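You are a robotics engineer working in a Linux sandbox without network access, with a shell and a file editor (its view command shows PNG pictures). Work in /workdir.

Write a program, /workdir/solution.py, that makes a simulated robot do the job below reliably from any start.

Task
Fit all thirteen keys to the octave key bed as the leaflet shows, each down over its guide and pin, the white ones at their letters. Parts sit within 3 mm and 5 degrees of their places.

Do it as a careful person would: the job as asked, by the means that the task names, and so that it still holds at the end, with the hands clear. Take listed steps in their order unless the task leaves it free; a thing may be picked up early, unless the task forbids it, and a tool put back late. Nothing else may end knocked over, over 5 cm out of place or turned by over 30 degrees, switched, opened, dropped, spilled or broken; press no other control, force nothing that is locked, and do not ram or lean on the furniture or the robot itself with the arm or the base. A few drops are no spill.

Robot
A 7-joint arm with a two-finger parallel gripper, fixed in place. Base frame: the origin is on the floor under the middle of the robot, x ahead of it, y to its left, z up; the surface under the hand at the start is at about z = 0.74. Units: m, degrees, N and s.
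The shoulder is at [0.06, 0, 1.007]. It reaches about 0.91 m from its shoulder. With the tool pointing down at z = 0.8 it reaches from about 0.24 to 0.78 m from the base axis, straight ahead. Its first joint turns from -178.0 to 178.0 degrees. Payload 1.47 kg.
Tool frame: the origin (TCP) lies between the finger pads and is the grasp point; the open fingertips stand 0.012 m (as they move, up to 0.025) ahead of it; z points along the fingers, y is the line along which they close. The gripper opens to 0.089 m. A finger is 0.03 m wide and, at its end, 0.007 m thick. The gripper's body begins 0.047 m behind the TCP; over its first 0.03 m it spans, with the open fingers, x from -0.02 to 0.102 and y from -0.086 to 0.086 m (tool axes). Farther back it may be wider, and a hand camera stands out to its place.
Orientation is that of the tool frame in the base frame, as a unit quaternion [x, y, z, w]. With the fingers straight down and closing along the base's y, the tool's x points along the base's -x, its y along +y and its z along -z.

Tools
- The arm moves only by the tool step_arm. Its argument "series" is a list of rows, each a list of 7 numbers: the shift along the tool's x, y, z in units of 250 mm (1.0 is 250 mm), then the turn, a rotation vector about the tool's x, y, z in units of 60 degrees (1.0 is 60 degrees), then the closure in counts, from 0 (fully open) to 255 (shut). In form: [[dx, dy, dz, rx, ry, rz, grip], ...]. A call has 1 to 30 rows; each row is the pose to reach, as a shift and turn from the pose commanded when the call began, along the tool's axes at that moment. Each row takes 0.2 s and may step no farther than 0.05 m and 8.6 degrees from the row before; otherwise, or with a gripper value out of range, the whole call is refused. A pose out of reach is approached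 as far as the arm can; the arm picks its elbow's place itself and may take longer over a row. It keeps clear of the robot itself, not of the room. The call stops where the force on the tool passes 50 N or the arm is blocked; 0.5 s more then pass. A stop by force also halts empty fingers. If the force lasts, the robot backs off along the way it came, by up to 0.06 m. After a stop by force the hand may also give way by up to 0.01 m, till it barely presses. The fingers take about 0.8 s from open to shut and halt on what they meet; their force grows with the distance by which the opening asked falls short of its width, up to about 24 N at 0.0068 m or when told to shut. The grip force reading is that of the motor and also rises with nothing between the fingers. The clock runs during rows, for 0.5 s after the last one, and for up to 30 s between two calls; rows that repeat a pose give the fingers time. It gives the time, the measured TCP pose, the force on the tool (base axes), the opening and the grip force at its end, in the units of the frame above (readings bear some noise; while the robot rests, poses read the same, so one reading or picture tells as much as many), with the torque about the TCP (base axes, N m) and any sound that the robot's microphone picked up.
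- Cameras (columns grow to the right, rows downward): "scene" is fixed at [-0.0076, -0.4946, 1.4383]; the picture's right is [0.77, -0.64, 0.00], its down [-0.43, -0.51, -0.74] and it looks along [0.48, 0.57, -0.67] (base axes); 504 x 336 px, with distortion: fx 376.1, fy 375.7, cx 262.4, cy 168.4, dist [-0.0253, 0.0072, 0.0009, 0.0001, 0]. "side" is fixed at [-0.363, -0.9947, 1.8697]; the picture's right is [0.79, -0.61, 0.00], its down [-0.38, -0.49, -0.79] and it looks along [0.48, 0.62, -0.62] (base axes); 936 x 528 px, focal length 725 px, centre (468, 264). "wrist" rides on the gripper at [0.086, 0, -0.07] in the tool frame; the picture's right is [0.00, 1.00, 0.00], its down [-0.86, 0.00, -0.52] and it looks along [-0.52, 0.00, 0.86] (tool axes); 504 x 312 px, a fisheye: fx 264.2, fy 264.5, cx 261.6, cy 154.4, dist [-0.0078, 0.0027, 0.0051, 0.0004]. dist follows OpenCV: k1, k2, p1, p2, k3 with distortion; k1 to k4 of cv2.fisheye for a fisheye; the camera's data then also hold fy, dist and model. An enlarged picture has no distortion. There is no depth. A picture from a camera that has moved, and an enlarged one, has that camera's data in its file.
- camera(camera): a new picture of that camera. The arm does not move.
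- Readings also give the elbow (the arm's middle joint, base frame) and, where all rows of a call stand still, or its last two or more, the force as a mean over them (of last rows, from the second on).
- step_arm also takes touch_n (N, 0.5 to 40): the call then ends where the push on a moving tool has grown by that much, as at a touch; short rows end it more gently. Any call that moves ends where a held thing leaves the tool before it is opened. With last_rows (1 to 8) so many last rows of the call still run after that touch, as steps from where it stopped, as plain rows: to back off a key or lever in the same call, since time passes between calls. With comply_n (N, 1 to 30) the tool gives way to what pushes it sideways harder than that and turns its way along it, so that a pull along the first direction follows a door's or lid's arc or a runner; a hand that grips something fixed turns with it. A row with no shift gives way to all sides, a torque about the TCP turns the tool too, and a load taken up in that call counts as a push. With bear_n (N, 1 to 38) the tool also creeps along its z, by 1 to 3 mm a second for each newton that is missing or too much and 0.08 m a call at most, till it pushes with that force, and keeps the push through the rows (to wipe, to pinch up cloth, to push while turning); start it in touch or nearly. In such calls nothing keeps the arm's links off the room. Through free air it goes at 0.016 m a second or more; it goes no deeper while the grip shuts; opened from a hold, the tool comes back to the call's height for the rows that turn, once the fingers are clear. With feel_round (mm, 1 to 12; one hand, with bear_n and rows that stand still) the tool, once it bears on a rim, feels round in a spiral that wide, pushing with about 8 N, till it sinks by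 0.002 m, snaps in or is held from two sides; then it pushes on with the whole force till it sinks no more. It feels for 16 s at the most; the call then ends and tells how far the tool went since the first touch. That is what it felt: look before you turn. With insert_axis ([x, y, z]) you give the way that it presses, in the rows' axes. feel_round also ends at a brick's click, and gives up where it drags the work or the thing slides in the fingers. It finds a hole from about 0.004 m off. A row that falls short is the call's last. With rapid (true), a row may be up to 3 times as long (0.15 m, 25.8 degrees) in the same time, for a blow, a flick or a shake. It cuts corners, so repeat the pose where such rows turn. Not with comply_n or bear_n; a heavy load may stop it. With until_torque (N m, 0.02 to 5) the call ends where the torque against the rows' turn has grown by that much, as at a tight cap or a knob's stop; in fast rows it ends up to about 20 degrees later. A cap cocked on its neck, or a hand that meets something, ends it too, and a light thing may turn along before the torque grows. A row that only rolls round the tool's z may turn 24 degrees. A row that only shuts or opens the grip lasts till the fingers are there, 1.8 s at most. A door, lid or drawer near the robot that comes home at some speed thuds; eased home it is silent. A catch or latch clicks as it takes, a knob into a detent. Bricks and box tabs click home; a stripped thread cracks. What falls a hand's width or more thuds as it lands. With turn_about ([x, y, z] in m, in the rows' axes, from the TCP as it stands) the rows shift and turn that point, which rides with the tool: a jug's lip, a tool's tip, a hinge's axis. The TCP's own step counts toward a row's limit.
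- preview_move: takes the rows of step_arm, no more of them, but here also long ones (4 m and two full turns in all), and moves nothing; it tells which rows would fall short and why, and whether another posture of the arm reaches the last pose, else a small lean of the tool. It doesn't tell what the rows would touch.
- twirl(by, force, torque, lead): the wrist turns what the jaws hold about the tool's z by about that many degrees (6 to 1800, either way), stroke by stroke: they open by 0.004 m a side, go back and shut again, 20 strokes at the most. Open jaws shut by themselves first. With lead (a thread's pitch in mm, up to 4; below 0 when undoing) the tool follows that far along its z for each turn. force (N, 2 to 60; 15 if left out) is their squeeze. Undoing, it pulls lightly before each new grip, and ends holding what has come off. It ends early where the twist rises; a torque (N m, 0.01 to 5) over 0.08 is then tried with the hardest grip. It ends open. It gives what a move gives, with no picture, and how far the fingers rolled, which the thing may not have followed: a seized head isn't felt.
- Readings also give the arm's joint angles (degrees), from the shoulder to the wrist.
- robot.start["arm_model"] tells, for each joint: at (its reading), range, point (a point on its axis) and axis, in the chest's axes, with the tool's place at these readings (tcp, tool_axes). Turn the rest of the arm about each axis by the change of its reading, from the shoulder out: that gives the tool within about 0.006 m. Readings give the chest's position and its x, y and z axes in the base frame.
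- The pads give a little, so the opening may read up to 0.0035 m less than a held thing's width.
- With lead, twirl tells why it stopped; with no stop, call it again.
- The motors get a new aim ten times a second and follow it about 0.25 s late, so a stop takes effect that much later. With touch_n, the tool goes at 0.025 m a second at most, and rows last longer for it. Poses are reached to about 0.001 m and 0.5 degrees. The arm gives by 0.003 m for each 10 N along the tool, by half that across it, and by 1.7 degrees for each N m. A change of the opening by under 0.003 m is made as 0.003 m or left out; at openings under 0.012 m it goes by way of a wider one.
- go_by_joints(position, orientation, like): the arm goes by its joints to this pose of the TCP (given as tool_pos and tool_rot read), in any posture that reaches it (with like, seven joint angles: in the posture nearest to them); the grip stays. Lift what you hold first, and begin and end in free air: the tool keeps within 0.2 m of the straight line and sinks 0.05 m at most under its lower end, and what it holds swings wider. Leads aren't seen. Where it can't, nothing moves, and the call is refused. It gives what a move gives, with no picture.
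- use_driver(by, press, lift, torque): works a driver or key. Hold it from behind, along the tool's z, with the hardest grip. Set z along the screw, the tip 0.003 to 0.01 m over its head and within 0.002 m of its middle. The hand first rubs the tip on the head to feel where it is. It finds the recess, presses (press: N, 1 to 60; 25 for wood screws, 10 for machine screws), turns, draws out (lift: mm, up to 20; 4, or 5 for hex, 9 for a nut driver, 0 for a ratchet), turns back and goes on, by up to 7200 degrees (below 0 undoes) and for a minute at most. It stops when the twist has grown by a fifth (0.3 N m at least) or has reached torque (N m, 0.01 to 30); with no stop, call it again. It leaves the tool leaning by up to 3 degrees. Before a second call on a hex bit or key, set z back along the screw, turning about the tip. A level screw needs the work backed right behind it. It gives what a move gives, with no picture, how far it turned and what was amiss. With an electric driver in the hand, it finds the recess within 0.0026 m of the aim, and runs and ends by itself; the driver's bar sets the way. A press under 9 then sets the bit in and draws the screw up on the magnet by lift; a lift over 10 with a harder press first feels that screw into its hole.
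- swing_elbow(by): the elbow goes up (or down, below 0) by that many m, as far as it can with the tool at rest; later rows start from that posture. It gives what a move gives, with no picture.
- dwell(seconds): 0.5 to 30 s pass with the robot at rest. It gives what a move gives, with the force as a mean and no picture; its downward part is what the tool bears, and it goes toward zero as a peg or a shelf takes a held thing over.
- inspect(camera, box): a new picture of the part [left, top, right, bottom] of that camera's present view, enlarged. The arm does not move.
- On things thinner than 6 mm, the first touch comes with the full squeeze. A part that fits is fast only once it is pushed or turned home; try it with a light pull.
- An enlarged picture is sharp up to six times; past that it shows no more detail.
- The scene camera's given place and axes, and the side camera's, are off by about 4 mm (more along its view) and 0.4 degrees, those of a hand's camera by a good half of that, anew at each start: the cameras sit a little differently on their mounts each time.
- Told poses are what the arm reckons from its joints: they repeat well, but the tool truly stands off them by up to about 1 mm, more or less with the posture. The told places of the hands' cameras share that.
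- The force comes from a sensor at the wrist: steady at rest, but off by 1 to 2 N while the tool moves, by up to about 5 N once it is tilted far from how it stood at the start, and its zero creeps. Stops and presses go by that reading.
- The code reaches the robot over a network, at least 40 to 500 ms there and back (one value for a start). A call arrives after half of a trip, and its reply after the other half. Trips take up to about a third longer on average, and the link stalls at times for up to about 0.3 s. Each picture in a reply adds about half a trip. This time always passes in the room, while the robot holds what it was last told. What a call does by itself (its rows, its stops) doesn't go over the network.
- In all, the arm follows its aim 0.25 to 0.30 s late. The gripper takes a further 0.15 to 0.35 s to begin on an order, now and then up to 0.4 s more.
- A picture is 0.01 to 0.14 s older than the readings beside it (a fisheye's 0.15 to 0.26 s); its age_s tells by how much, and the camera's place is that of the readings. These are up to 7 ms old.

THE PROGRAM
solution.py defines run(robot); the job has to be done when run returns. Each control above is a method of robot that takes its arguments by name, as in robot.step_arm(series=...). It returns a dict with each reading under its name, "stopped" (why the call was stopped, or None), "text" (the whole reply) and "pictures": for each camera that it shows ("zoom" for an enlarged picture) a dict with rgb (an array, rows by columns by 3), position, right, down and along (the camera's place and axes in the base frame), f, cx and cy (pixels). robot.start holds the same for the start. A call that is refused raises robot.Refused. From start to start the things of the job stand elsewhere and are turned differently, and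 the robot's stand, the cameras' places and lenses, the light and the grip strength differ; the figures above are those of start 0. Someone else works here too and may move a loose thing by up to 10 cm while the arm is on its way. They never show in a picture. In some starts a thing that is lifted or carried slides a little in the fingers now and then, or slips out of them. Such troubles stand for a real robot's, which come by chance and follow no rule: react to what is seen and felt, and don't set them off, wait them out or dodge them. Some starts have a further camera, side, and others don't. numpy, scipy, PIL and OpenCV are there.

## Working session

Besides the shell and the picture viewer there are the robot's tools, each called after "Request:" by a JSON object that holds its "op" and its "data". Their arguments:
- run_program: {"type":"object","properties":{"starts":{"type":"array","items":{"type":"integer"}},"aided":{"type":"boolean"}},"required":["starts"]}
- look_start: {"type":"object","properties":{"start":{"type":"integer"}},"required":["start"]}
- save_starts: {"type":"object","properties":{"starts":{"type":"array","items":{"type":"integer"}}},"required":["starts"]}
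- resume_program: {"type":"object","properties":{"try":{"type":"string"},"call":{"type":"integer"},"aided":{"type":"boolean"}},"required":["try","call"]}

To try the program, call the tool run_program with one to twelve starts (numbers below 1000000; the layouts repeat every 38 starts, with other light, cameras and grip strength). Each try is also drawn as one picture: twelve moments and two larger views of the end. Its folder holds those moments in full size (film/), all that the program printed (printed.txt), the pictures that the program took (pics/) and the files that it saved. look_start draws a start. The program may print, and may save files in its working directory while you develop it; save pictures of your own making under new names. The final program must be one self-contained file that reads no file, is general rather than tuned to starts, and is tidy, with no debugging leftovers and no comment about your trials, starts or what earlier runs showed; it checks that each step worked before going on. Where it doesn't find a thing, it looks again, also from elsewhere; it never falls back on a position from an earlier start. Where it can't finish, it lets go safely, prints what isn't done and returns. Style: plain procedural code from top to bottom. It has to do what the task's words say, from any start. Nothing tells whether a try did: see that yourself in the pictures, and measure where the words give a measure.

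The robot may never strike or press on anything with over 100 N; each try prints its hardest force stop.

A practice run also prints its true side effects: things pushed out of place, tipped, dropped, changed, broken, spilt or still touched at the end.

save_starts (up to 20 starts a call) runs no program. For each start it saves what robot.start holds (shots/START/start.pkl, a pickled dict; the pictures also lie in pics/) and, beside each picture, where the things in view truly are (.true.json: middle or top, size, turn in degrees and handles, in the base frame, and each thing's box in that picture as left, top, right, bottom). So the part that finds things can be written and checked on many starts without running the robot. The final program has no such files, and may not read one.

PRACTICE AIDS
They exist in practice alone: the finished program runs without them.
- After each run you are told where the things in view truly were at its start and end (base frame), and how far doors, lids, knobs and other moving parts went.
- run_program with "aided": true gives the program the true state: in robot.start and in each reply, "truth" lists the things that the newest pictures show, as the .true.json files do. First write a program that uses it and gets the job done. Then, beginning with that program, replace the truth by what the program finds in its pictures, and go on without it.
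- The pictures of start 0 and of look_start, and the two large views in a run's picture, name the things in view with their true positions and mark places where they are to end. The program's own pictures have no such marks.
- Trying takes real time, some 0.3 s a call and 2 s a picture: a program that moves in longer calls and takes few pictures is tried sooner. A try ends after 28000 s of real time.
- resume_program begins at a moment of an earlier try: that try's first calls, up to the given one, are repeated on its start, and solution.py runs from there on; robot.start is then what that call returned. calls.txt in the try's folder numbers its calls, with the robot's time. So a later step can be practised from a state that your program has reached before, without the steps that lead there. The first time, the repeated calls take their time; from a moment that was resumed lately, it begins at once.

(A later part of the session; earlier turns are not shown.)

```bash
cd /workdir && cat src/p3_arm.py src/p4_survey.py
```

```text
# ---------------------------------------------------------------- moving the arm

def call(control, **arguments):
    world["calls"] = world.get("calls", 0) + 1  #DBG
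    try:
        reply = getattr(world["robot"], control)(**arguments)
    except world["robot"].Refused as refusal:
        raise Trouble(f"{control} was refused: {refusal}") from refusal
    if "tool_pos" in reply:
        world["reading"] = reply
    return reply


def tool_now():
    pose = shift(*np.array(world["reading"]["tool_pos"]) * 1000)
    pose[:3, :3] = Rotation.from_quat(world["reading"]["tool_rot"]).as_matrix()
    return pose


def between(start, end, share):
    return start @ twist(untwist(inv(start) @ end) * share)


def follow(path, rest=1, **options):
    """Send the tool through these poses; returns whether it went all the way."""
    path = list(path) + [path[-1]] * rest
    for first in range(0, len(path), 30):
        part, start = path[first:first + 30], world["aim"]
        rows = [untwist(inv(start) @ pose) / (250, 250, 250, 60, 60, 60) for pose in part]
        reply = call("step_arm", series=[[*map(float, row), world["closure"]] for row in rows], **options)
        miss = untwist(inv(part[-1]) @ tool_now())
        log("follow", len(part), options, "miss", miss, "q", reply["joint angles"], "F", reply["contact_force"], reply["ft_torque"], "op", reply["opening"], reply["stopped"] or "", level=1 if reply["stopped"] or norm(miss) > 2 else 2)  #DBG
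        if set(reply) - _LOG["keys"]: log("TEXT", {k: reply[k] for k in set(reply) - _LOG["keys"]})  #DBG
        arrived = not reply["stopped"] and norm(miss[:3]) < 6 and norm(miss[3:]) < 3
        world["aim"] = part[-1] if arrived else tool_now()
        if "as much as was asked" in (reply["stopped"] or ""):
            way = (part[-1] - start)[:3, 3]
            world["aim"] = between(start, part[-1], (tool_now() - start)[:3, 3] @ way / (way @ way + 1e-9))
        if world["held"] and (opening_now() < 6 or "left the" in (reply["stopped"] or "")):
            back = (start - tool_now())[:3, 3]
            place = shift(*back * min(0.5, 40 / (norm(back) + 1))) @ tool_now() @ world["held"]["pose"]
            world["lost"], world["held"] = {"model": world["held"]["model"], "pose": place, "fell": True}, None
            raise Trouble("the key slipped out of the fingers")
        if not arrived:
            return False
    return True


def straight(goal, step=45.0, rest=1, **options):
    way = untwist(inv(world["aim"]) @ goal)
    count = int(max(norm(way[:3]) / step, norm(way[3:]) / 8)) + 1
    return follow([between(world["aim"], goal, (i + 1) / count) for i in range(count)], rest, **options)


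def set_opening(opening):
    world["closure"] = int(np.clip(round((FULL_OPENING - opening) / 0.348), 0, 255))


def move_fingers(opening):
    set_opening(opening)
    follow([world["aim"]], 2)


def to_polar(pose):
    """Radius and azimuth about the shoulder, height, two angles of lean, and the spin about the tool's axis."""
    offset = pose[:3, 3] - SHOULDER
    local = turn("z", -heading(offset)) @ pose @ turn("x", 180)
    lean = np.array([-local[1, 2], local[0, 2]])
    lean *= np.degrees(np.arctan2(norm(lean), local[2, 2])) / (norm(lean) + 1e-12)
    spin = heading((twist(np.r_[0, 0, 0, -lean, 0]) @ local)[:, 0])
    return np.r_[norm(offset[:2]), heading(offset), pose[2, 3], lean, spin]


def from_polar(polar):
    radius, azimuth, height, lean_x, lean_y, spin = polar
    return (shift(*SHOULDER[:2]) @ turn("z", azimuth) @ shift(radius, 0, height)
            @ twist((0, 0, 0, lean_x, lean_y, 0)) @ turn("z", spin) @ turn("x", 180))


def wrist_of(pose):
    """The wrist's centre, from the shoulder."""
    back = pose[:3, 3] - WRIST_BACK * pose[:3, 2] - SHOULDER
    across = back - (back @ pose[:3, 2]) * pose[:3, 2]
    return back - WRIST_SIDE * across / (norm(across) + 1e-9)


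def elbow_of(wrist):
    span = norm(wrist)
    along = min((span ** 2 + UPPER_ARM ** 2 - (ARM_SPAN - UPPER_ARM) ** 2) / (2 * span), UPPER_ARM)
    up = (0, 0, span ** 2) - wrist * wrist[2]
    return wrist * along / span + up / norm(up) * np.sqrt(max(UPPER_ARM ** 2 - along ** 2, 0))


def in_reach(pose, spare=12.0):
    """Whether the arm gets there, with the hand well bent against the forearm so that the wrist need not flip."""
    wrist = wrist_of(pose)
    if not (115 < norm(wrist) < ARM_SPAN - spare and norm(wrist[:2]) > 90 and norm((pose[:3, 3] - SHOULDER)[:2]) > 150):
        return False
    outward = wrist[:2] / norm(wrist[:2])
    forearm, hand = (heading((way[:2] @ outward, way[2])) for way in (wrist - elbow_of(wrist), pose[:3, 2]))
    return forearm - hand > 20 + 0.65 * spare


def forearm_points(pose):
    wrist = wrist_of(pose)
    return SHOULDER + np.linspace(wrist, elbow_of(wrist), 8)


def tall_things():
    leaflet = [] if world["leaflet"] is None else [placed_at(world["leaflet"], LEAFLET["solids"])]
    return joined(leaflet + ([] if world["wall"] is None else [world["wall"]]))


def room_for(pose, points, solids):
    """The least gap between the hand's points and the solids or the table; wall and leaflet count 12 mm nearer."""
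    points, tall = apply(pose, points), tall_things()
    low = points[points[:, 2] < world["table"] + 175]
    return min(gap(low, solids).min(initial=99), points[:, 2].min() - world["table"] - world["headroom"],
               gap(points, tall).min() - 12, gap(forearm_points(pose), tall).min() - 55)


def carried_points():
    points = hand_points(FULL_OPENING - 0.348 * world["closure"] if not world["held"] else opening_now())
    if world["held"]:
        points = np.vstack([points, apply(world["held"]["pose"], world["held"]["model"]["skin"])])
    return points


def polar_path(corners):
    path = []
    for start, end in zip(corners, corners[1:]):
        change = end - start
        length = norm((change[0], np.radians(change[1]) * max(start[0], end[0]), change[2]))
        angle = max(abs(change[1] + change[5]), abs(change[1]) / 2) + norm(change[3:5])
        count = int(max(length / 42, angle / 7.5)) + 1
        if length + angle > 0.01:
            path += [from_polar(start + change * (i + 1) / count) for i in range(count)]
    return path


def tool_at(joints):
    arm = world["arm"]
    pose = np.eye(4)
    for angle, point, axis in zip(np.subtract(joints, arm["at"]), 1000 * np.array(arm["point"]), np.array(arm["axis"])):
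        pose = pose @ shift(*point) @ twist(np.r_[0, 0, 0, angle * axis]) @ shift(*-point)
    tool = shift(*1000 * np.array(arm["tcp"]))
    tool[:3, :3] = np.transpose(arm["tool_axes"])
    return shift(z=SHOULDER[2]) @ pose @ tool


def mend_posture():
    """Bring the elbow back over the arm when it has wandered to a side, as far as the hand has room meanwhile."""
    joints, aim = np.array(world["reading"]["joint angles"]), world["aim"]
    if abs(joints[2]) < 25:
        return
    postures, here = [joints], tool_at(joints)
    for swivel in np.linspace(joints[2], 0, int(abs(joints[2]) / 6) + 2)[1:]:
        others = least_squares(lambda rest: untwist(inv(here) @ tool_at(np.insert(rest, 2, swivel))) * (1, 1, 1, 4, 4, 4),
                               np.delete(postures[-1], 2))
        if others.cost < 1 and abs(others.x[-1]) < 165:
            postures.append(np.insert(others.x, 2, swivel))
    points, solids = carried_points(), things(thin=True)
    for posture in postures[:2:-1]:
        way = [aim @ inv(here) @ tool_at(joints + share * (posture - joints)) for share in (0.25, 0.5, 0.75)]
        if min(room_for(pose, points, solids) - 0.3 * norm((pose - aim)[:3, 3]) for pose in way) > 15:
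            try:
                call("go_by_joints", position=(aim[:3, 3] / 1000).tolist(), like=posture.tolist(),
                     orientation=Rotation.from_matrix(aim[:3, :3]).as_quat().tolist())
                log("posture", joints, posture, world["reading"]["joint angles"], "dev", norm((way[1] - aim)[:3, 3]), untwist(inv(aim) @ tool_now()), world["reading"]["stopped"])  #DBG
                return
            except Trouble as refusal:
                log("NOTE refused", refusal)  #DBG
                return


def travel(goal):
    """Go to a pose in free air, round the leaflet and along the wall, without winding the wrist up."""
    mend_posture()
    start, end = to_polar(world["aim"]), to_polar(goal)
    wrist_turn = -world["reading"]["joint angles"][6]
    start[5] = wrist_turn + wrap(start[5] - wrist_turn)
    nearest = start[5] + wrap(end[5] - start[5])
    if abs(nearest) < 188 and abs(nearest - start[5]) < 45:
        end[5] = nearest
    points, solids = carried_points(), things(thin=True)
    needed = min(12.0, room_for(world["aim"], points, solids) - 1, room_for(goal, points, solids) - 1)
    routes = [[start, end]]
    for rise, pull in itertools.product((0, 40, 120), (0, 70, 160, 280)):
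        corners = [start.copy(), start.copy(), end.copy(), end.copy()]
        for corner in corners:
            corner[2] = max(start[2], end[2]) + rise
        for corner in corners[1:3]:
            corner[0] = min(corner[0], max(max(start[0], end[0]) - pull, 300))
        routes += [[start, *corners, end], [start, *corners[1:3], end]]
    for route in routes:
        path = polar_path(route) or [goal]
        if all(in_reach(pose, 4) and room_for(pose, points, solids) >= needed for pose in path[:-1]):
            break
    else:
        raise Trouble("no free way for the hand")
    log("travel", to_polar(goal), len(route), len(path))  #DBG
    if not follow(path, 2) and (world["reading"]["stopped"] or norm((tool_now() - goal)[:3, 3]) > 25 or not straight(goal, rest=3)):
        raise Trouble("the arm did not get where it was sent")
    log("  miss", untwist(inv(goal) @ tool_now()), world["reading"]["joint angles"])  #DBG
    world["aim"] = between(world["aim"], tool_now(), 0.3)


def rise(height):
    """Go straight up, or as nearly so as the arm's reach allows."""
    goal = shift(z=height) @ world["aim"]
    while not in_reach(goal, 5) and to_polar(goal)[0] > 400:
        goal = from_polar(to_polar(goal) - (3, 0, 0, 0, 0, 0))
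    straight(goal, 25)


# ---------------------------------------------------------------- looking

def hand_view(picture):
    """The tool's readings are noisy, so the camera's told place on the hand is a mean over the pictures."""
    world["mounts"].append(untwist(inv(tool_now()) @ told_pose(picture)))
    if len(world["mounts"]) < 25:
        world["mount"] = twist(np.mean(world["mounts"], 0))
    return make_view(picture)


def wide_look():
    return hand_view(call("camera", camera="wrist")["pictures"]["wrist"])


def close_look(points=None):
    """An enlarged picture of the hand camera: of these points, or of the middle of its view."""
    lens = world["lens"]
    size = np.array(lens["rgb"].shape[1::-1])
    low, high = np.array([lens["cx"] - 127, 2]), np.array([lens["cx"] + 127, 250])
    if points is not None:
        spots = project(lens, apply(inv(tool_now() @ world["mount"] @ world["eye"]), points))
        low, high = np.clip(spots.min(0) - 8, (60, 0), size - 120), np.clip(spots.max(0) + 8, 120, size - (60, 0))
    corners = [int(value) for value in (*low, *np.maximum(high, low + 40))]
    return hand_view(call("inspect", camera="wrist", box=corners)["pictures"]["zoom"])


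def viewpoint(target, distance, spin=0.0, pitch=31.0, roll=0.0):
    """A free pose that has the target a little over the middle of the picture, as near the wish as can be."""
    points, solids = carried_points(), things(thin=True)
    azimuth = heading(target - SHOULDER)
    changes = grid((0, -30, 30, -60, 60, -90, 90), (0, -15, 15, -30, 30), (0, -15, 15, -30, 30), (0, -40, 40))
    for change in sorted(changes, key=lambda change: norm(change * (0.4, 1, 1, 0.4))):
        pose = (shift(*target) @ turn("z", azimuth + spin + change[0]) @ turn("x", 180 + roll + change[2])
                @ turn("y", pitch + change[1]))
        sight = (pose @ world["mount"] @ turn("x", 7))[:3, 2]
        pose = shift(*(-sight * (distance + change[3]))) @ pose @ shift(*-world["mount"][:3, 3])
        if (in_reach(pose, 20) and norm(wrist_of(pose)) > 220 and norm(wrist_of(pose)[:2]) > 150
                and abs(to_polar(pose)[5]) < 160 and room_for(pose, points, solids) > 25):
            return pose
    return None


def look_from(target, distance, spin=0.0, pitch=31.0, roll=0.0):
    """Bring the camera to a viewpoint, if there is one that it can get to."""
    pose = viewpoint(np.array(target, float), distance, spin, pitch, roll)
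    if pose is None:
        return False
    try:
        travel(pose)
    except Trouble as trouble:
        log("look_from", trouble)  #DBG
        return False
    return True


# ---------------------------------------------------------------- getting to know the table

def locate_bed():
    """Find the felt in the scene picture, or else with the hand camera, and then the bed from above."""
    hints = [felt_place(make_view(world["robot"].start["pictures"]["scene"], False))]
    for azimuth in (None, 20, -15, 55):
        if azimuth is not None and look_from(apply(turn("z", azimuth), (430, 0, world["table"])), 480):
            hints = [felt_place(wide_look())]
        if hints[0] is None or not look_from(hints[0], 440):
            continue
        view = close_look()
        world["bed"] = find_bed(view, hints[0], 40)
        keep("bed", view, [(BED, world["bed"], joined([]))] if world["bed"] is not None else [])  #DBG
        if world["bed"] is not None:
            return
    raise Trouble("the key bed was not found")


def locate_leaflet_and_wall():
    """Until the leaflet is found, the hand stays higher than its top."""
    frame, views = table_frame(), []
    for ahead, aside in ((190, -150), (190, 110), (260, 0), (90, 0)):
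        place = apply(frame, (ahead, aside, 0))
        if look_from(place, 500, wrap(heading(frame[:, 0]) - heading(place - SHOULDER)), 42):
            views.append(wide_look())
        if len(views) > 1:
            world["leaflet"], world["wall"] = find_leaflet(views), find_wall(views)
        if world["leaflet"] is not None:
            break
    world["headroom"] = 0.0
    for view in views: keep("leaflet", view, [(LEAFLET, world["leaflet"], joined([]))] if world["leaflet"] is not None else [])  #DBG
    log("leaflet", world["leaflet"] is not None and untwist(world["leaflet"] @ shift(0, 96.5)), "wall", world["wall"] is not None and world["wall"][0, 2])  #DBG


def calibrate():
    """Find how the hand camera truly sits, and the table's height, from pictures of the bed."""
    sightings = []
    for spin, pitch, roll in ((0, 52, 0), (-75, 5, 0), (-30, 25, 24), (0, 5, 0), (30, 25, -24), (75, 5, 0), (100, 35, 0)):
        if not look_from(world["bed"][:3, 3] + (0, 0, 25), 290, spin, pitch, roll):
            continue
        view = close_look(apply(world["bed"], BED["corners"]))
        pose, support = fit_bed(view, world["bed"], 12)
        pose, support, count = refine(view, BED, pose, (5, 5, 5, 2, 2, 2), joined([]), (2, 1.5, 1.25, 1.25))
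        log("calibration view", support, count, untwist(inv(world["bed"]) @ pose))  #DBG
        keep("calib", view, [(BED, pose, joined([]))])  #DBG
        if support > 0.7 and count > 150:
            sightings.append((view["told"], apply(inv(view["camera"]) @ pose, BED["corners"])))
    if len(sightings) < 4:
        raise Trouble("the key bed was not seen well enough")

    def bed_at(values):
        return world["bed"] @ twist(values[6:])

    def misses(values):
        corners = apply(bed_at(values), BED["corners"])
        seen = [apply(told @ twist(values[:6]), points) - corners for told, points in sightings]
        return np.r_[np.ravel(seen) / 0.5, values[:6] / (4, 4, 4, 0.4, 0.4, 0.4)]

    values = least_squares(misses, np.zeros(12), loss="soft_l1").x
    log("eye", values[:6], "bed", untwist(bed_at(values)), "rms", 0.5 * np.sqrt(np.mean(misses(values)[:-6].reshape(-1, 24) ** 2, 1)))  #DBG
    world["eye"], world["bed"], world["doubt"] = twist(values[:6]), bed_at(values), 0.5
    world["table"] = world["bed"][2, 3]


def refind_bed():
    """Find the bed anew, after it was not where it had been."""
    pose = find_bed(close_look(), world["bed"][:3, 3], 120) if look_from(world["bed"][:3, 3], 440) else None
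    if pose is None:
        raise Trouble("the key bed was not found")
    world["bed"] = pose
    if look_from(pose[:3, 3], 290):
        world["bed"] = fit_bed(close_look(), pose, 6)[0]
    world["bed_lost"] = False


def forget(key):
    world["loose"] = [other for other in world["loose"] if other is not key]


def is_gone(view, key):
    """Whether the picture shows all of the key's place, and no key there."""
    corners, solids = apply(key["pose"], key["model"]["corners"]), things(key)
    if not in_frame(view["lens"], pixels(view, corners)).all() or blocked(
            corners, view["camera"][:3, 3], joined([view["hand"], view["held"]])).any():
        return False
    _, support, count = refine(view, key["model"], key["pose"], (2, 2, 2, 1, 1, 1), solids, (5, 3, 2, 1.5, 1.25))
    log("gone?", key["model"]["name"], support, count, level=2 if support > 0.6 else 1)  #DBG
    return count > 60 and support < 0.4


def overlap(key, other):
    return gap(apply(key["pose"], key["model"]["skin"] * (0.5, 1, 0.7) + (0, 0, 2)),
               placed_at(other["pose"], other["model"]["solids"])).min() < -0.5 or norm(
        (key["pose"] - other["pose"])[:3, 3]) < 8


def note_keys(view):
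    """Bring the list of loose keys up to date with this picture."""
    world["loose"] = [key for key in world["loose"] if not is_gone(view, key)]
    taken = [thing["model"] for thing in world["fitted"] + [world["held"]] if thing]
    found, odd = keys_in(view)
    found = [key for key in found if key["model"] is SHARP or not any(key["model"] is model for model in taken)]
    keep("keys", view, [(key["model"], key["pose"], joined([])) for key in found])  #DBG
    for key in found:
        rivals = [old for old in world["loose"] if overlap(key, old) or old["model"] is key["model"] is not SHARP]
        if not any(overlap(key, old) and (old["round"] == world["round"] or not is_upright(old["pose"]))
                   and old["score"] > key["score"] for old in rivals):
            for old in rivals:
                forget(old)
            world["loose"].append(key | {"round": world["round"]})
    world["ground"] += [key["pose"][:2, 3] for key in found if key["model"] is not SHARP]
    world["odd"] += odd
    log("keys", [(k["model"]["name"], round(k["score"], 2), *np.round(k["pose"][:2, 3]).astype(int).tolist(), round(heading(k["pose"][:, 0]))) for k in found])  #DBG


def keys_missing():
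    """How many of the keys that are not yet fitted or held have not been seen."""
    known = [thing["model"] for thing in world["loose"] + world["fitted"] + [world["held"]] if thing]
    return (sum(not any(model is white for model in known) for white in WHITES)
            + max(0, len(SHARP_X) - sum(model is SHARP for model in known)))


def look_over(place):
    set_opening(FULL_OPENING)
    if look_from(place, 400, wrap(heading(table_frame()[:, 0]) - heading(place - SHOULDER))):
        note_keys(close_look())


def survey(at_least=0):
    """Look over the table, place by place, until all keys are accounted for."""
    world["round"], world["odd"] = world["round"] + 1, []
    places = [(-130, -230), (140, -240), (140, 240), (-130, 230), (-190, 0), (270, 300), (270, -300),
              (0, -330), (0, 330), (110, 0), (-270, -180), (-270, 180)]
    for count, place in enumerate(apply(table_frame(), np.c_[places, np.zeros(len(places))])):
        if (count < at_least or keys_missing()) and norm((place - SHOULDER)[:2]) > 170:
            look_over(place)


def seat_at(model, pose):
    """The next seat to be filled, if this key sits in it."""
    seat = next((seat for seat in SEATS if not is_fitted(seat)), None)
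    if seat and seat["model"] is model:
        off = apply(inv(world["bed"] @ seat["pose"]) @ pose, model["corners"]) - model["corners"]
        if abs(off[:, :2]).max() < 3 and off[:, 2].max() < 9:
            return seat
    return None


def is_fitted(seat):
    return any(seat is other for other in world["fitted"])


def look_round(lost, place):
    """Look at a place from several sides for a key that lies there in any way; returns whether it was found."""
    set_opening(FULL_OPENING)
    model = lost["model"]
    hunches = [world["bed"] @ seat["pose"] for seat in SEATS if seat["model"] is model and not is_fitted(seat)][:1]
    hunches.append(lost["pose"])
    for last in (False, True):
        place = np.r_[place[:2], world["table"] + 20]
        views = [close_look() for pitch, roll in ((45, 0), (25, 28), (0, 0), (25, -28))
                 if look_from(place, 330, 0, pitch, roll)]
        score, pose = find_fallen(views, model, hunches)
        for view in views: keep("fallen", view, [(model, pose, things())] if pose is not None else [])  #DBG
        log("NOTE look round", model["name"], len(views), score, pose is not None and untwist(pose))  #DBG
        if score < (0.55 if last else 0.4):
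            return False
        if last or (score > 0.7 and norm((pose[:3, 3] - place)[:2]) < 70):
            break
        place, hunches = pose[:3, 3], hunches + [pose]
    low = apply(pose, model["corners"])[:, 2].min() - world["table"]
    if abs(low) < 4 and pose[2, 2] > 0.995:
        pose = on_table(*pose[:2, 3], heading(pose[:, 0]))
    if seat_at(model, pose):
        world["fitted"].append(seat_at(model, pose))
    else:
        world["loose"].append({"model": model, "pose": pose, "score": 1.0, "round": world["round"]})
    return True


def look_for(lost):
    """Find a key that is not where it was: first nearby, then all over the table."""
    model, place = lost["model"], np.r_[lost["pose"][:2, 3], world["table"]]
    world["round"] += 1
    rise(max(0.0, world["table"] + 190 - world["aim"][2, 3]))
    if not lost.get("fell"):
        look_over(place)
        if not keys_missing():
            return
    if look_round(lost, place):
        return
    survey()
    odd = [spot for light, spot in world["odd"] if light == (model is not SHARP)
           and on_known_table(spot[None], 120)[0] and gap(spot[None], things())[0] > 12]
    seen = [place]
    for spot in sorted(odd + [world["bed"][:3, 3]], key=lambda spot: norm(spot - place)):
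        if keys_missing() and len(seen) < 6 and min(norm(spot - other) for other in seen) > 60:
            look_round(lost, spot)
            seen.append(spot)
```

```bash
cd /workdir && cat src/p5_pick.py
```

```text
# ---------------------------------------------------------------- picking a key up

def grip_pose(model, along, depth, face=0, flip=0, pitch=0, lean=0):
    """The tool's pose in the key's frame, and the key's width between the fingers.

    The hand comes from above the key, or from the face that is turned so far from its top; the fingertips
    reach that deep past the face. Without a flip, the camera is on the side of the tail.
    """
    left, right = (-5.75, 5.75) if model is SHARP else (-11.3, 11.3) if along < -15 else TAILS[model["white"]]
    height = SHARP_HEIGHT if model is SHARP else KEY_HEIGHT
    width, thickness = (height, right - left) if face % 180 else (right - left, height)
    pose = (shift((left + right) / 2, along, height / 2) @ turn("y", face) @ shift(z=thickness / 2 - depth)
            @ turn("z", 90 + flip) @ turn("x", 180) @ turn("y", pitch) @ turn("x", lean) @ shift(z=-tip_depth(width)))
    return pose, width


def next_grip(model, rest):
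    """How a key that rests in this way is best taken: for its seat, to lay it upright, or to stand it on end."""
    if rest == UPRIGHT:
        return grip_pose(model, *((-18, 18) if model is SHARP else (-48, 8)))[0]
    return grip_pose(model, 15, 8 if rest == ON_END else -2, 90 * (rest - 1), 180, 40)[0]


@functools.lru_cache(maxsize=None)
def grips(sharp):
    """The ways to take a key, the best first: (cost, how it can then be set down, the arguments of grip_pose)."""
    ways = []
    for face in (0, 90, 180, 270):
        places = ({-18: 0, -27: 1, -8: 1, 3: 3, 15: 12, -36: 12} if sharp else
                  {-48: 0, -54: 1, -60: 2, -36: 12, -8: 12, 15: 13, 38: 16, 58: 20})
        if face:
            places = {3: 0, 15: 1, -12: 2, -30: 6} if sharp else {-8: 0, 15: 1, 38: 4, 58: 10, -48: 25}
        depths, leans = ((18, 12, 6), spread(21, 7)) if sharp and face % 180 == 0 else ((8, 3, -2), spread(14, 7))
        for along, depth, flip, pitch, lean in itertools.product(places, depths, (0, 180), spread(50, 10), leans):
            bite = depth + 15 * abs(np.sin(np.radians(pitch))) - abs(lean) / 5
            rest = UPRIGHT if not face else ON_END if (pitch if flip else -pitch) >= 40 else 1 + face // 90
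            cost = (places[along] + 10 * (flip > 0) + (pitch != 0) * 8 + abs(pitch) / 3 + (lean != 0) * 10
                    + abs(lean) * 1.2 + 1.2 * (depths[0] - depth) + 60 * min(rest, 2))
            if bite > 5:
                ways.append((cost, rest, along, depth, face, flip, pitch, lean))
    return sorted(ways)


def can_rest(model, grip, width, rest):
    """Whether a key that is gripped so can be set down in that way, with the hand above the table."""
    tool = resting(model, rest) @ grip
    return tool[2, 2] < -0.57 and apply(tool, hand_points(width))[:, 2].min() > 0.5


def spin_is_fine(pose):
    """A stretched arm cannot make up with its elbow for the wrist's dead angle."""
    return abs(to_polar(pose)[5]) < 166 or (norm(wrist_of(pose)) < 590 and pose[2, 2] < -0.95)


def plan_grip(key, limit=999, without=None):
    """The best grip that is in reach and has room: (cost, tool pose in the key's frame, width, opening), or None."""
    solids, model, best = things(without or key, thin=True), key["model"], None
    for cost, rest, *way in grips(model is SHARP):
        if cost >= (best[0] if best else limit):
            break
        grip, width = grip_pose(model, *way)
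        pose, lean = key["pose"] @ grip, abs(way[-1])
        tips = apply(pose, grid((-15, 15), (-width / 2 - 5, width / 2 + 5), (tip_depth(width) - 1,)))
        if pose[2, 2] > -0.57 or gap(tips, solids).min() < 0.5 or tips[:, 2].min() < world["table"] + 1:
            continue
        if not (in_reach(pose) and in_reach(shift(z=60) @ pose, 6) and spin_is_fine(pose)
                and can_rest(model, grip_pose(model, *way[:-1])[0], width, rest)
                and gap(apply(grip, BODY_POINTS), model["solids"]).min() > 6):
            continue
        for slack, penalty in ((5.0, 0), (3.5, 1), (2.2, 6)):
            opening = width / np.cos(np.radians(lean)) + 2 * slack + lean / 7
            points = hand_points(opening)
            if (not best or cost + penalty < best[0]) and all(
                    room_for(shift(z=height) @ pose, points, solids) > slack / 2.5 for height in (0, 12, 30, 60)):
                best = cost + penalty, grip, width, opening
    return best


def clear_height(key, pose):
    """How far over a grip pose the fingers are well above the key."""
    top = apply(key["pose"], key["model"]["corners"])[:, 2].max()
    return max(42.0, top + 16 - apply(pose, hand_points(30))[:, 2].min())


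def pose_over(pose, height, points):
    """A free pose that far over a grip pose, drawn in as much as reach and room demand."""
    solids = things(thin=True)
    for pull in sorted(range(-60, 130, 6), key=abs):
        over = from_polar(to_polar(pose) + (-pull, 0, height, 0, 0, 0))
        if in_reach(over, 8) and room_for(over, points, solids) > 3:
            return over
    raise Trouble("no room over the key")


def lose(key, reason, fell=False):
    forget(key)
    world["lost"] = key | {"fell": fell or not is_upright(key["pose"])}
    raise Trouble(reason)


def confirm(key):
    """Look at the key from where the hand is; returns whether it still lies, and points, as was thought."""
    model, solids = key["model"], things(key)
    view = close_look(apply(key["pose"], model["corners"] * (2.5, 1.2, 1)))
    if is_upright(key["pose"]):
        fits = [fit_key(view, model, key["pose"] @ turn("z", way), 18, solids, False)
                for way in ((0, 180) if model is SHARP else (0,))]
        fits = [(pose, score, hole_seen(view, model, pose)) for pose, score in fits]
        pose, score, hole = max(fits, key=lambda fit: fit[1] + 0.5 * fit[2])
        log("confirm", model["name"], [np.round(fit[1:], 2) for fit in fits], untwist(inv(key["pose"]) @ pose))  #DBG
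        found = score > 0.55 and score + 0.5 * hole > 0.88
    else:
        pose, _ = search(view, model, key["pose"], grid(*[spread(3, 1)] * 3, (0,), (0,), (0,)), 1.0, solids)
        pose, score, _ = refine(view, model, pose, (1.5, 1.5, 1.5, 0.7, 0.7, 0.7), solids, (5, 4, 3, 2, 1.5, 1.25))
        log("confirm fallen", model["name"], score, untwist(inv(key["pose"]) @ pose))  #DBG
        sight = pose[:3, 3] - view["camera"][:3, 3]
        pose = shift(*sight * np.clip((key["pose"][2, 3] - pose[2, 3]) / sight[2], -0.03, 0.03)) @ pose
        found = score > 0.45
    keep("confirm", view, [(model, pose, solids)])  #DBG
    if not found:
        lose(key, "the key is not where it was")
    turned = norm(untwist(inv(key["pose"]) @ pose)[3:])
    key["pose"] = pose
    return turned < 20


def take(key):
    """Grip a loose key and lift it."""
    for _ in range(3):
        plan = plan_grip(key)
        if not plan:
            lose(key, "no way to grip the key", True)
        _, grip, width, opening = plan
        log("grip", key["model"]["name"], plan[0], untwist(grip), opening)  #DBG
        set_opening(opening)
        pose = key["pose"] @ grip
        travel(pose_over(pose, max(85.0, clear_height(key, pose)), hand_points(opening)))
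        if confirm(key):
            break
    else:
        lose(key, "the key was not seen for sure", True)
    _, grip, width, opening = plan_grip(key, plan[0] + 15) or plan
    pose = key["pose"] @ grip
    set_opening(opening)
    travel(pose_over(pose, clear_height(key, pose), hand_points(opening)))
    world["missed"] = True
    if not straight(shift(z=clear_height(key, pose) - 8) @ pose, rest=0) or not straight(pose, 14, touch_n=3):
        log("touch on the way down", untwist(inv(pose) @ tool_now()))  #DBG
        if norm((tool_now() - pose)[:3, 3]) > 3.5:
            rise(70)
            lose(key, "the fingers met something on the way to the key")
        straight(shift(z=0.8) @ tool_now())
    move_fingers(0)
    log("gripped", opening_now(), width, world["reading"]["gripper_force"], untwist(inv(pose) @ tool_now()))  #DBG
    aslant = 1 - abs(grip[:3, 1]).max()
    if not -2.0 < opening_now() - width < 1.6 + 22 * np.sqrt(aslant):
        move_fingers(opening)
        rise(70)
        lose(key, "the fingers did not close on the key")
    forget(key)
    world["missed"] = False
    in_hand = inv(between(world["aim"], tool_now(), 0.6)) @ key["pose"]
    world["held"] = {"model": key["model"], "pose": between_pads(in_hand, grip, width)}
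    rise(CARRY_Z)


def pad_frame(in_hand):
    """The key's frame, turned about its length so that x runs from pad to pad and z towards the hand."""
    frames = [turn("y", face) for face in (0, 90, 180, 270)]
    return max(frames, key=lambda frame: abs((in_hand @ frame)[1, 0]) - 0.3 * (in_hand @ frame)[2, 2])


def between_pads(pose, grip, width):
    """A key's pose in the hand after the pads have centred it and, as the opening tells, squared it to their faces."""
    tips = apply(grip, (0, 0, tip_depth(width)))
    across, middle = (pose @ pad_frame(pose))[:3, 0], apply(pose, tips)
    square = np.degrees(np.cross(across, (0, np.sign(across[1]), 0))) * (opening_now() < width + 0.7)
    return shift(*middle * (1, 0, 1)) @ twist(np.r_[0, 0, 0, square]) @ shift(*-middle) @ pose


def look_in_hand(view, solids):
    """Fit the held key in this picture and note its pose in the hand; returns the fit's score.

    One picture tells little about depth, so the known depth and pitch are kept unless the key has slid.
    """
    held = world["held"]
    frame = pad_frame(held["pose"])
    model, start = in_frame_of(frame, held["model"]), view["tool"] @ held["pose"] @ frame
    firm, free, reaches = (0.5, 0.7, 0.08, 0.06, 0.2, 0.5), (0.5, 3, 2, 3, 0.2, 0.5), (5, 4, 3, 2, 1.5, 1.25)
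    pose, support, count = refine(view, model, start, firm, solids, reaches)
    loose = [refine(view, model, pose, free, solids)]
    log("in hand", model["name"], support, count, untwist(inv(start) @ pose), "free", loose[0][1], untwist(inv(pose) @ loose[0][0]))  #DBG
    if support < max(0.65, loose[0][1] - 0.2) or abs(untwist(inv(start) @ pose)[1]) > 1.0:
        pivot = apply(inv(held["pose"] @ frame), (0, 0, 20))
        twists = grid(spread(0.6, 0.6), spread(9, 1), spread(5, 1), spread(2, 1), (0,), (0,))
        for angle, drop in itertools.product((0, 4, 8, 13, *range(-4, -45, -4)), (0, 10)):
            guess = start @ shift(*pivot - (0, 0, drop)) @ turn("x", angle) @ shift(*-pivot)
            loose.append(refine(view, model, search(view, model, guess, twists, 0.9, solids)[0], free, solids, reaches))
        pose, support, _ = max(loose, key=lambda fit: fit[1] * min(1, fit[2] / 50)
                               - 0.003 * norm(untwist(inv(start) @ fit[0])))
        log("SLID", support, untwist(inv(start) @ pose))  #DBG
    if support > 0.55:
        held["pose"] = inv(view["tool"]) @ pose @ inv(frame)
        view["held"] = placed_at(pose, model["solids"])
    return support


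def look_at_hand():
    return close_look(apply(tool_now(), grid((-22, 90), (-42, 42), (22,))))


def grip_suits_bed():
    """Whether the key sits in the fingers so that it can go into its seat."""
    model = world["held"]["model"]
    tips = inv(world["held"]["pose"]) @ shift(z=tip_depth(opening_now()))
    tilt = np.degrees(np.arccos(np.clip(-tips[2, 2], -1, 1)))
    along = (-32, 10) if model is SHARP else (-64, -44)
    heights = (7, 18) if model is SHARP else (9, 16)
    return (tips[1, 0] > 0 and tilt < 7 and opening_now() < 2 * model["corners"][:, 0].max() + 0.8
            and along[0] < tips[1, 3] < along[1] and heights[0] < tips[2, 3] < heights[1])


# ---------------------------------------------------------------- setting a key down, and pushing one free

def free_spot(rest):
    """A pose on the table, among the keys' old places, for the held key to rest in and to be taken from."""
    held = world["held"]
    model, solids = held["model"], things(thin=True)
    centre, here = world["bed"][:3, 3], tool_now()[:3, 3]
    places = grid(spread(360, 20), spread(360, 20), (10,)) + centre
    places = places[on_known_table(places) & (gap(places, solids) > 22)]
    places = [place for place in places if all(norm(place - other) > 90 for other in world["avoid"])]
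    places.sort(key=lambda place: norm(place - centre) + 0.3 * norm(place - here) - 2 * min(gap(place[None], solids)[0], 60))
    now, later = hand_points(opening_now() + 10), hand_points(42)
    for margin in (25, 12, 5):
        for place, angle in itertools.product(places, (0, 45, -45, 90, -90, 135, -135, 180)):
            pose = on_table(*place[:2], heading(place - SHOULDER) + angle - 90) @ resting(model, rest)
            tools = ((pose @ inv(held["pose"]), now), (pose @ next_grip(model, rest), later))
            if not all(in_reach(shift(z=height) @ tool, 20) and to_polar(tool)[0] > 280 and abs(to_polar(tool)[5]) < 145
                       for tool, _ in tools for height in (0, CARRY_Z)):
                continue
            skin = apply(pose, model["skin"])
            if (gap(skin, joined([solids, tall_things()])).min() > margin and on_known_table(skin, 25).all()
                    and all(room_for(shift(z=6) @ tool, points, solids) > 4
                            and room_for(shift(z=80) @ tool, points, solids) > 12 for tool, points in tools)):
                return pose
    return None


def lay_down():
    """Set the held key down on a free place of the table, upright if the grip allows it, and let go of it."""
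    held = world["held"]
    model = held["model"]
    for rest in range(len(RESTS)):
        spot = free_spot(rest) if can_rest(model, inv(held["pose"]), opening_now(), rest) else None
        if spot is not None:
            break
    else:
        raise Trouble("no free place to set the key down")
    log("lay down at", rest, untwist(spot))  #DBG
    travel(shift(z=CARRY_Z) @ spot @ inv(held["pose"]))
    view = look_at_hand()
    look_in_hand(view, things())
    keep("laying", view, [(model, view["tool"] @ held["pose"], joined([]))])  #DBG
    if not can_rest(model, inv(held["pose"]), opening_now(), rest):
        raise Trouble("the key has turned in the fingers")
    straight(shift(z=CARRY_Z - 15) @ spot @ inv(held["pose"]), rest=0)
    straight(shift(z=-9) @ spot @ inv(held["pose"]), 10, touch_n=3 if rest == ON_END else 6)
    off = (tool_now() @ held["pose"] - spot)[:3, 3]
    log("laid", off)  #DBG
    if off[2] > 15:
        world["avoid"].append(spot[:3, 3])
        rise(60)
        raise Trouble("something lies where the key was to be set down")
    world["held"] = None
    move_fingers(opening_now() + 10)
    key = {"model": model, "pose": shift(*off[:2]) @ spot, "score": 1.0, "round": world["round"]}
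    world["loose"].append(key)
    rise(max(70.0, clear_height(key, world["aim"])))


def pushing_poses(key, frame):
    """Poses of the shut fingers 6 mm behind a key, to push it along the frame's y; the least leaning ones first."""
    points, solids = hand_points(0), placed_at(key["pose"], key["model"]["solids"])
    skin = apply(inv(frame) @ key["pose"], key["model"]["skin"])
    rear = skin[skin[:, 1] < skin[:, 1].min() + 14]
    middle = (rear[:, 0].min() + rear[:, 0].max()) / 2
    outward = turn("z", heading(frame[:3, 3] - SHOULDER) - heading(frame[:, 0]))
    choices = grid((0, 12, 24, 33, 41), spread(24, 12), spread(8, 4), spread(30, 30), (0, 180, 90, -90))
    for lean, sway, aside, *spin in sorted(choices, key=lambda choice: norm(choice * (1, 1.2, 4, 0.6, 0))):
        pose = (outward @ twist((0, 0, 0, sway, -lean, 0)) @ inv(outward) @ turn("z", sum(spin)) @ turn("x", 180)
                @ shift(z=-tip_depth(0)))
        pose = frame @ shift(middle + aside, -130, rear[:, 2].min() + 5 - apply(pose, points)[:, 2].min()) @ pose
        for _ in range(8):
            pose = shift(*frame[:3, 1] * gap(apply(pose, points), solids).min()) @ pose
        if gap(apply(pose, points[points[:, 2] > -20]), solids).min() < 1:
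            yield shift(*-6 * frame[:3, 1]) @ pose


def end_of_push(start, way):
    """Where a push ends: a hand that leans outward rights itself as it comes nearer, with its tips at one height."""
    polar = to_polar(shift(*way) @ start)
    polar[4] += max(0.0, min(-polar[4], 0.25 * (to_polar(start)[0] - polar[0])))
    before, after = (apply(pose, hand_points(0))[:, 2].min() for pose in (start, from_polar(polar)))
    return shift(z=before - after) @ from_polar(polar)


def plan_push(key):
    """A push that brings a wedged or far key where it can be gripped: (first tool pose, way), or None."""
    model, solids, points = key["model"], things(key, thin=True), hand_points(0)
    level = on_table(*apply(key["pose"], model["corners"].mean(0))[:2], heading(key["pose"][:, 1]) - 90)
    skin = apply(key["pose"], model["skin"])
    for limit, side in itertools.product((25, 60) if is_upright(key["pose"]) else (150,), (0, 180, 90, 270)):
        frame = level @ turn("z", side)
        for way in np.arange(30, 171, 20)[:, None] * frame[:3, 1]:
            swept = np.vstack([skin + share * way for share in np.linspace(0.2, 1, 5)])
            if (gap(swept, joined([solids, tall_things()])).min() > -1.2 and on_known_table(skin + way, 70).all()
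                    and plan_grip(key | {"pose": shift(*way - 12 * frame[:3, 1]) @ key["pose"]}, limit, key)):
                break
        else:
            continue
        for start in pushing_poses(key, frame):
            poses = [between(start, end_of_push(start, way), share) for share in np.linspace(0, 1, 7)]
            poses += [shift(z=height) @ pose for pose in (poses[0], poses[-1]) for height in (20, 50)]
            if all(in_reach(pose, 6) and spin_is_fine(pose) and room_for(pose, points, solids) > 1 for pose in poses):
                return start, way
    return None


def push_free(key, start, way):
    """Push a key that cannot be gripped where it lies to a better place."""
    log("NOTE push", to_polar(start), way)  #DBG
    world["missed"] = False
    set_opening(0)
    travel(pose_over(start, clear_height(key, start), hand_points(0)))
    if straight(shift(z=clear_height(key, start) - 8) @ start, rest=0) and straight(start, 14, touch_n=3):
        straight(end_of_push(start, way), 14, touch_n=6)
        straight(shift(*-4 * way / norm(way)) @ world["aim"])
    rise(70)
    forget(key)
    world["lost"] = key | {"pose": shift(*way) @ key["pose"], "fell": not is_upright(key["pose"])}
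```

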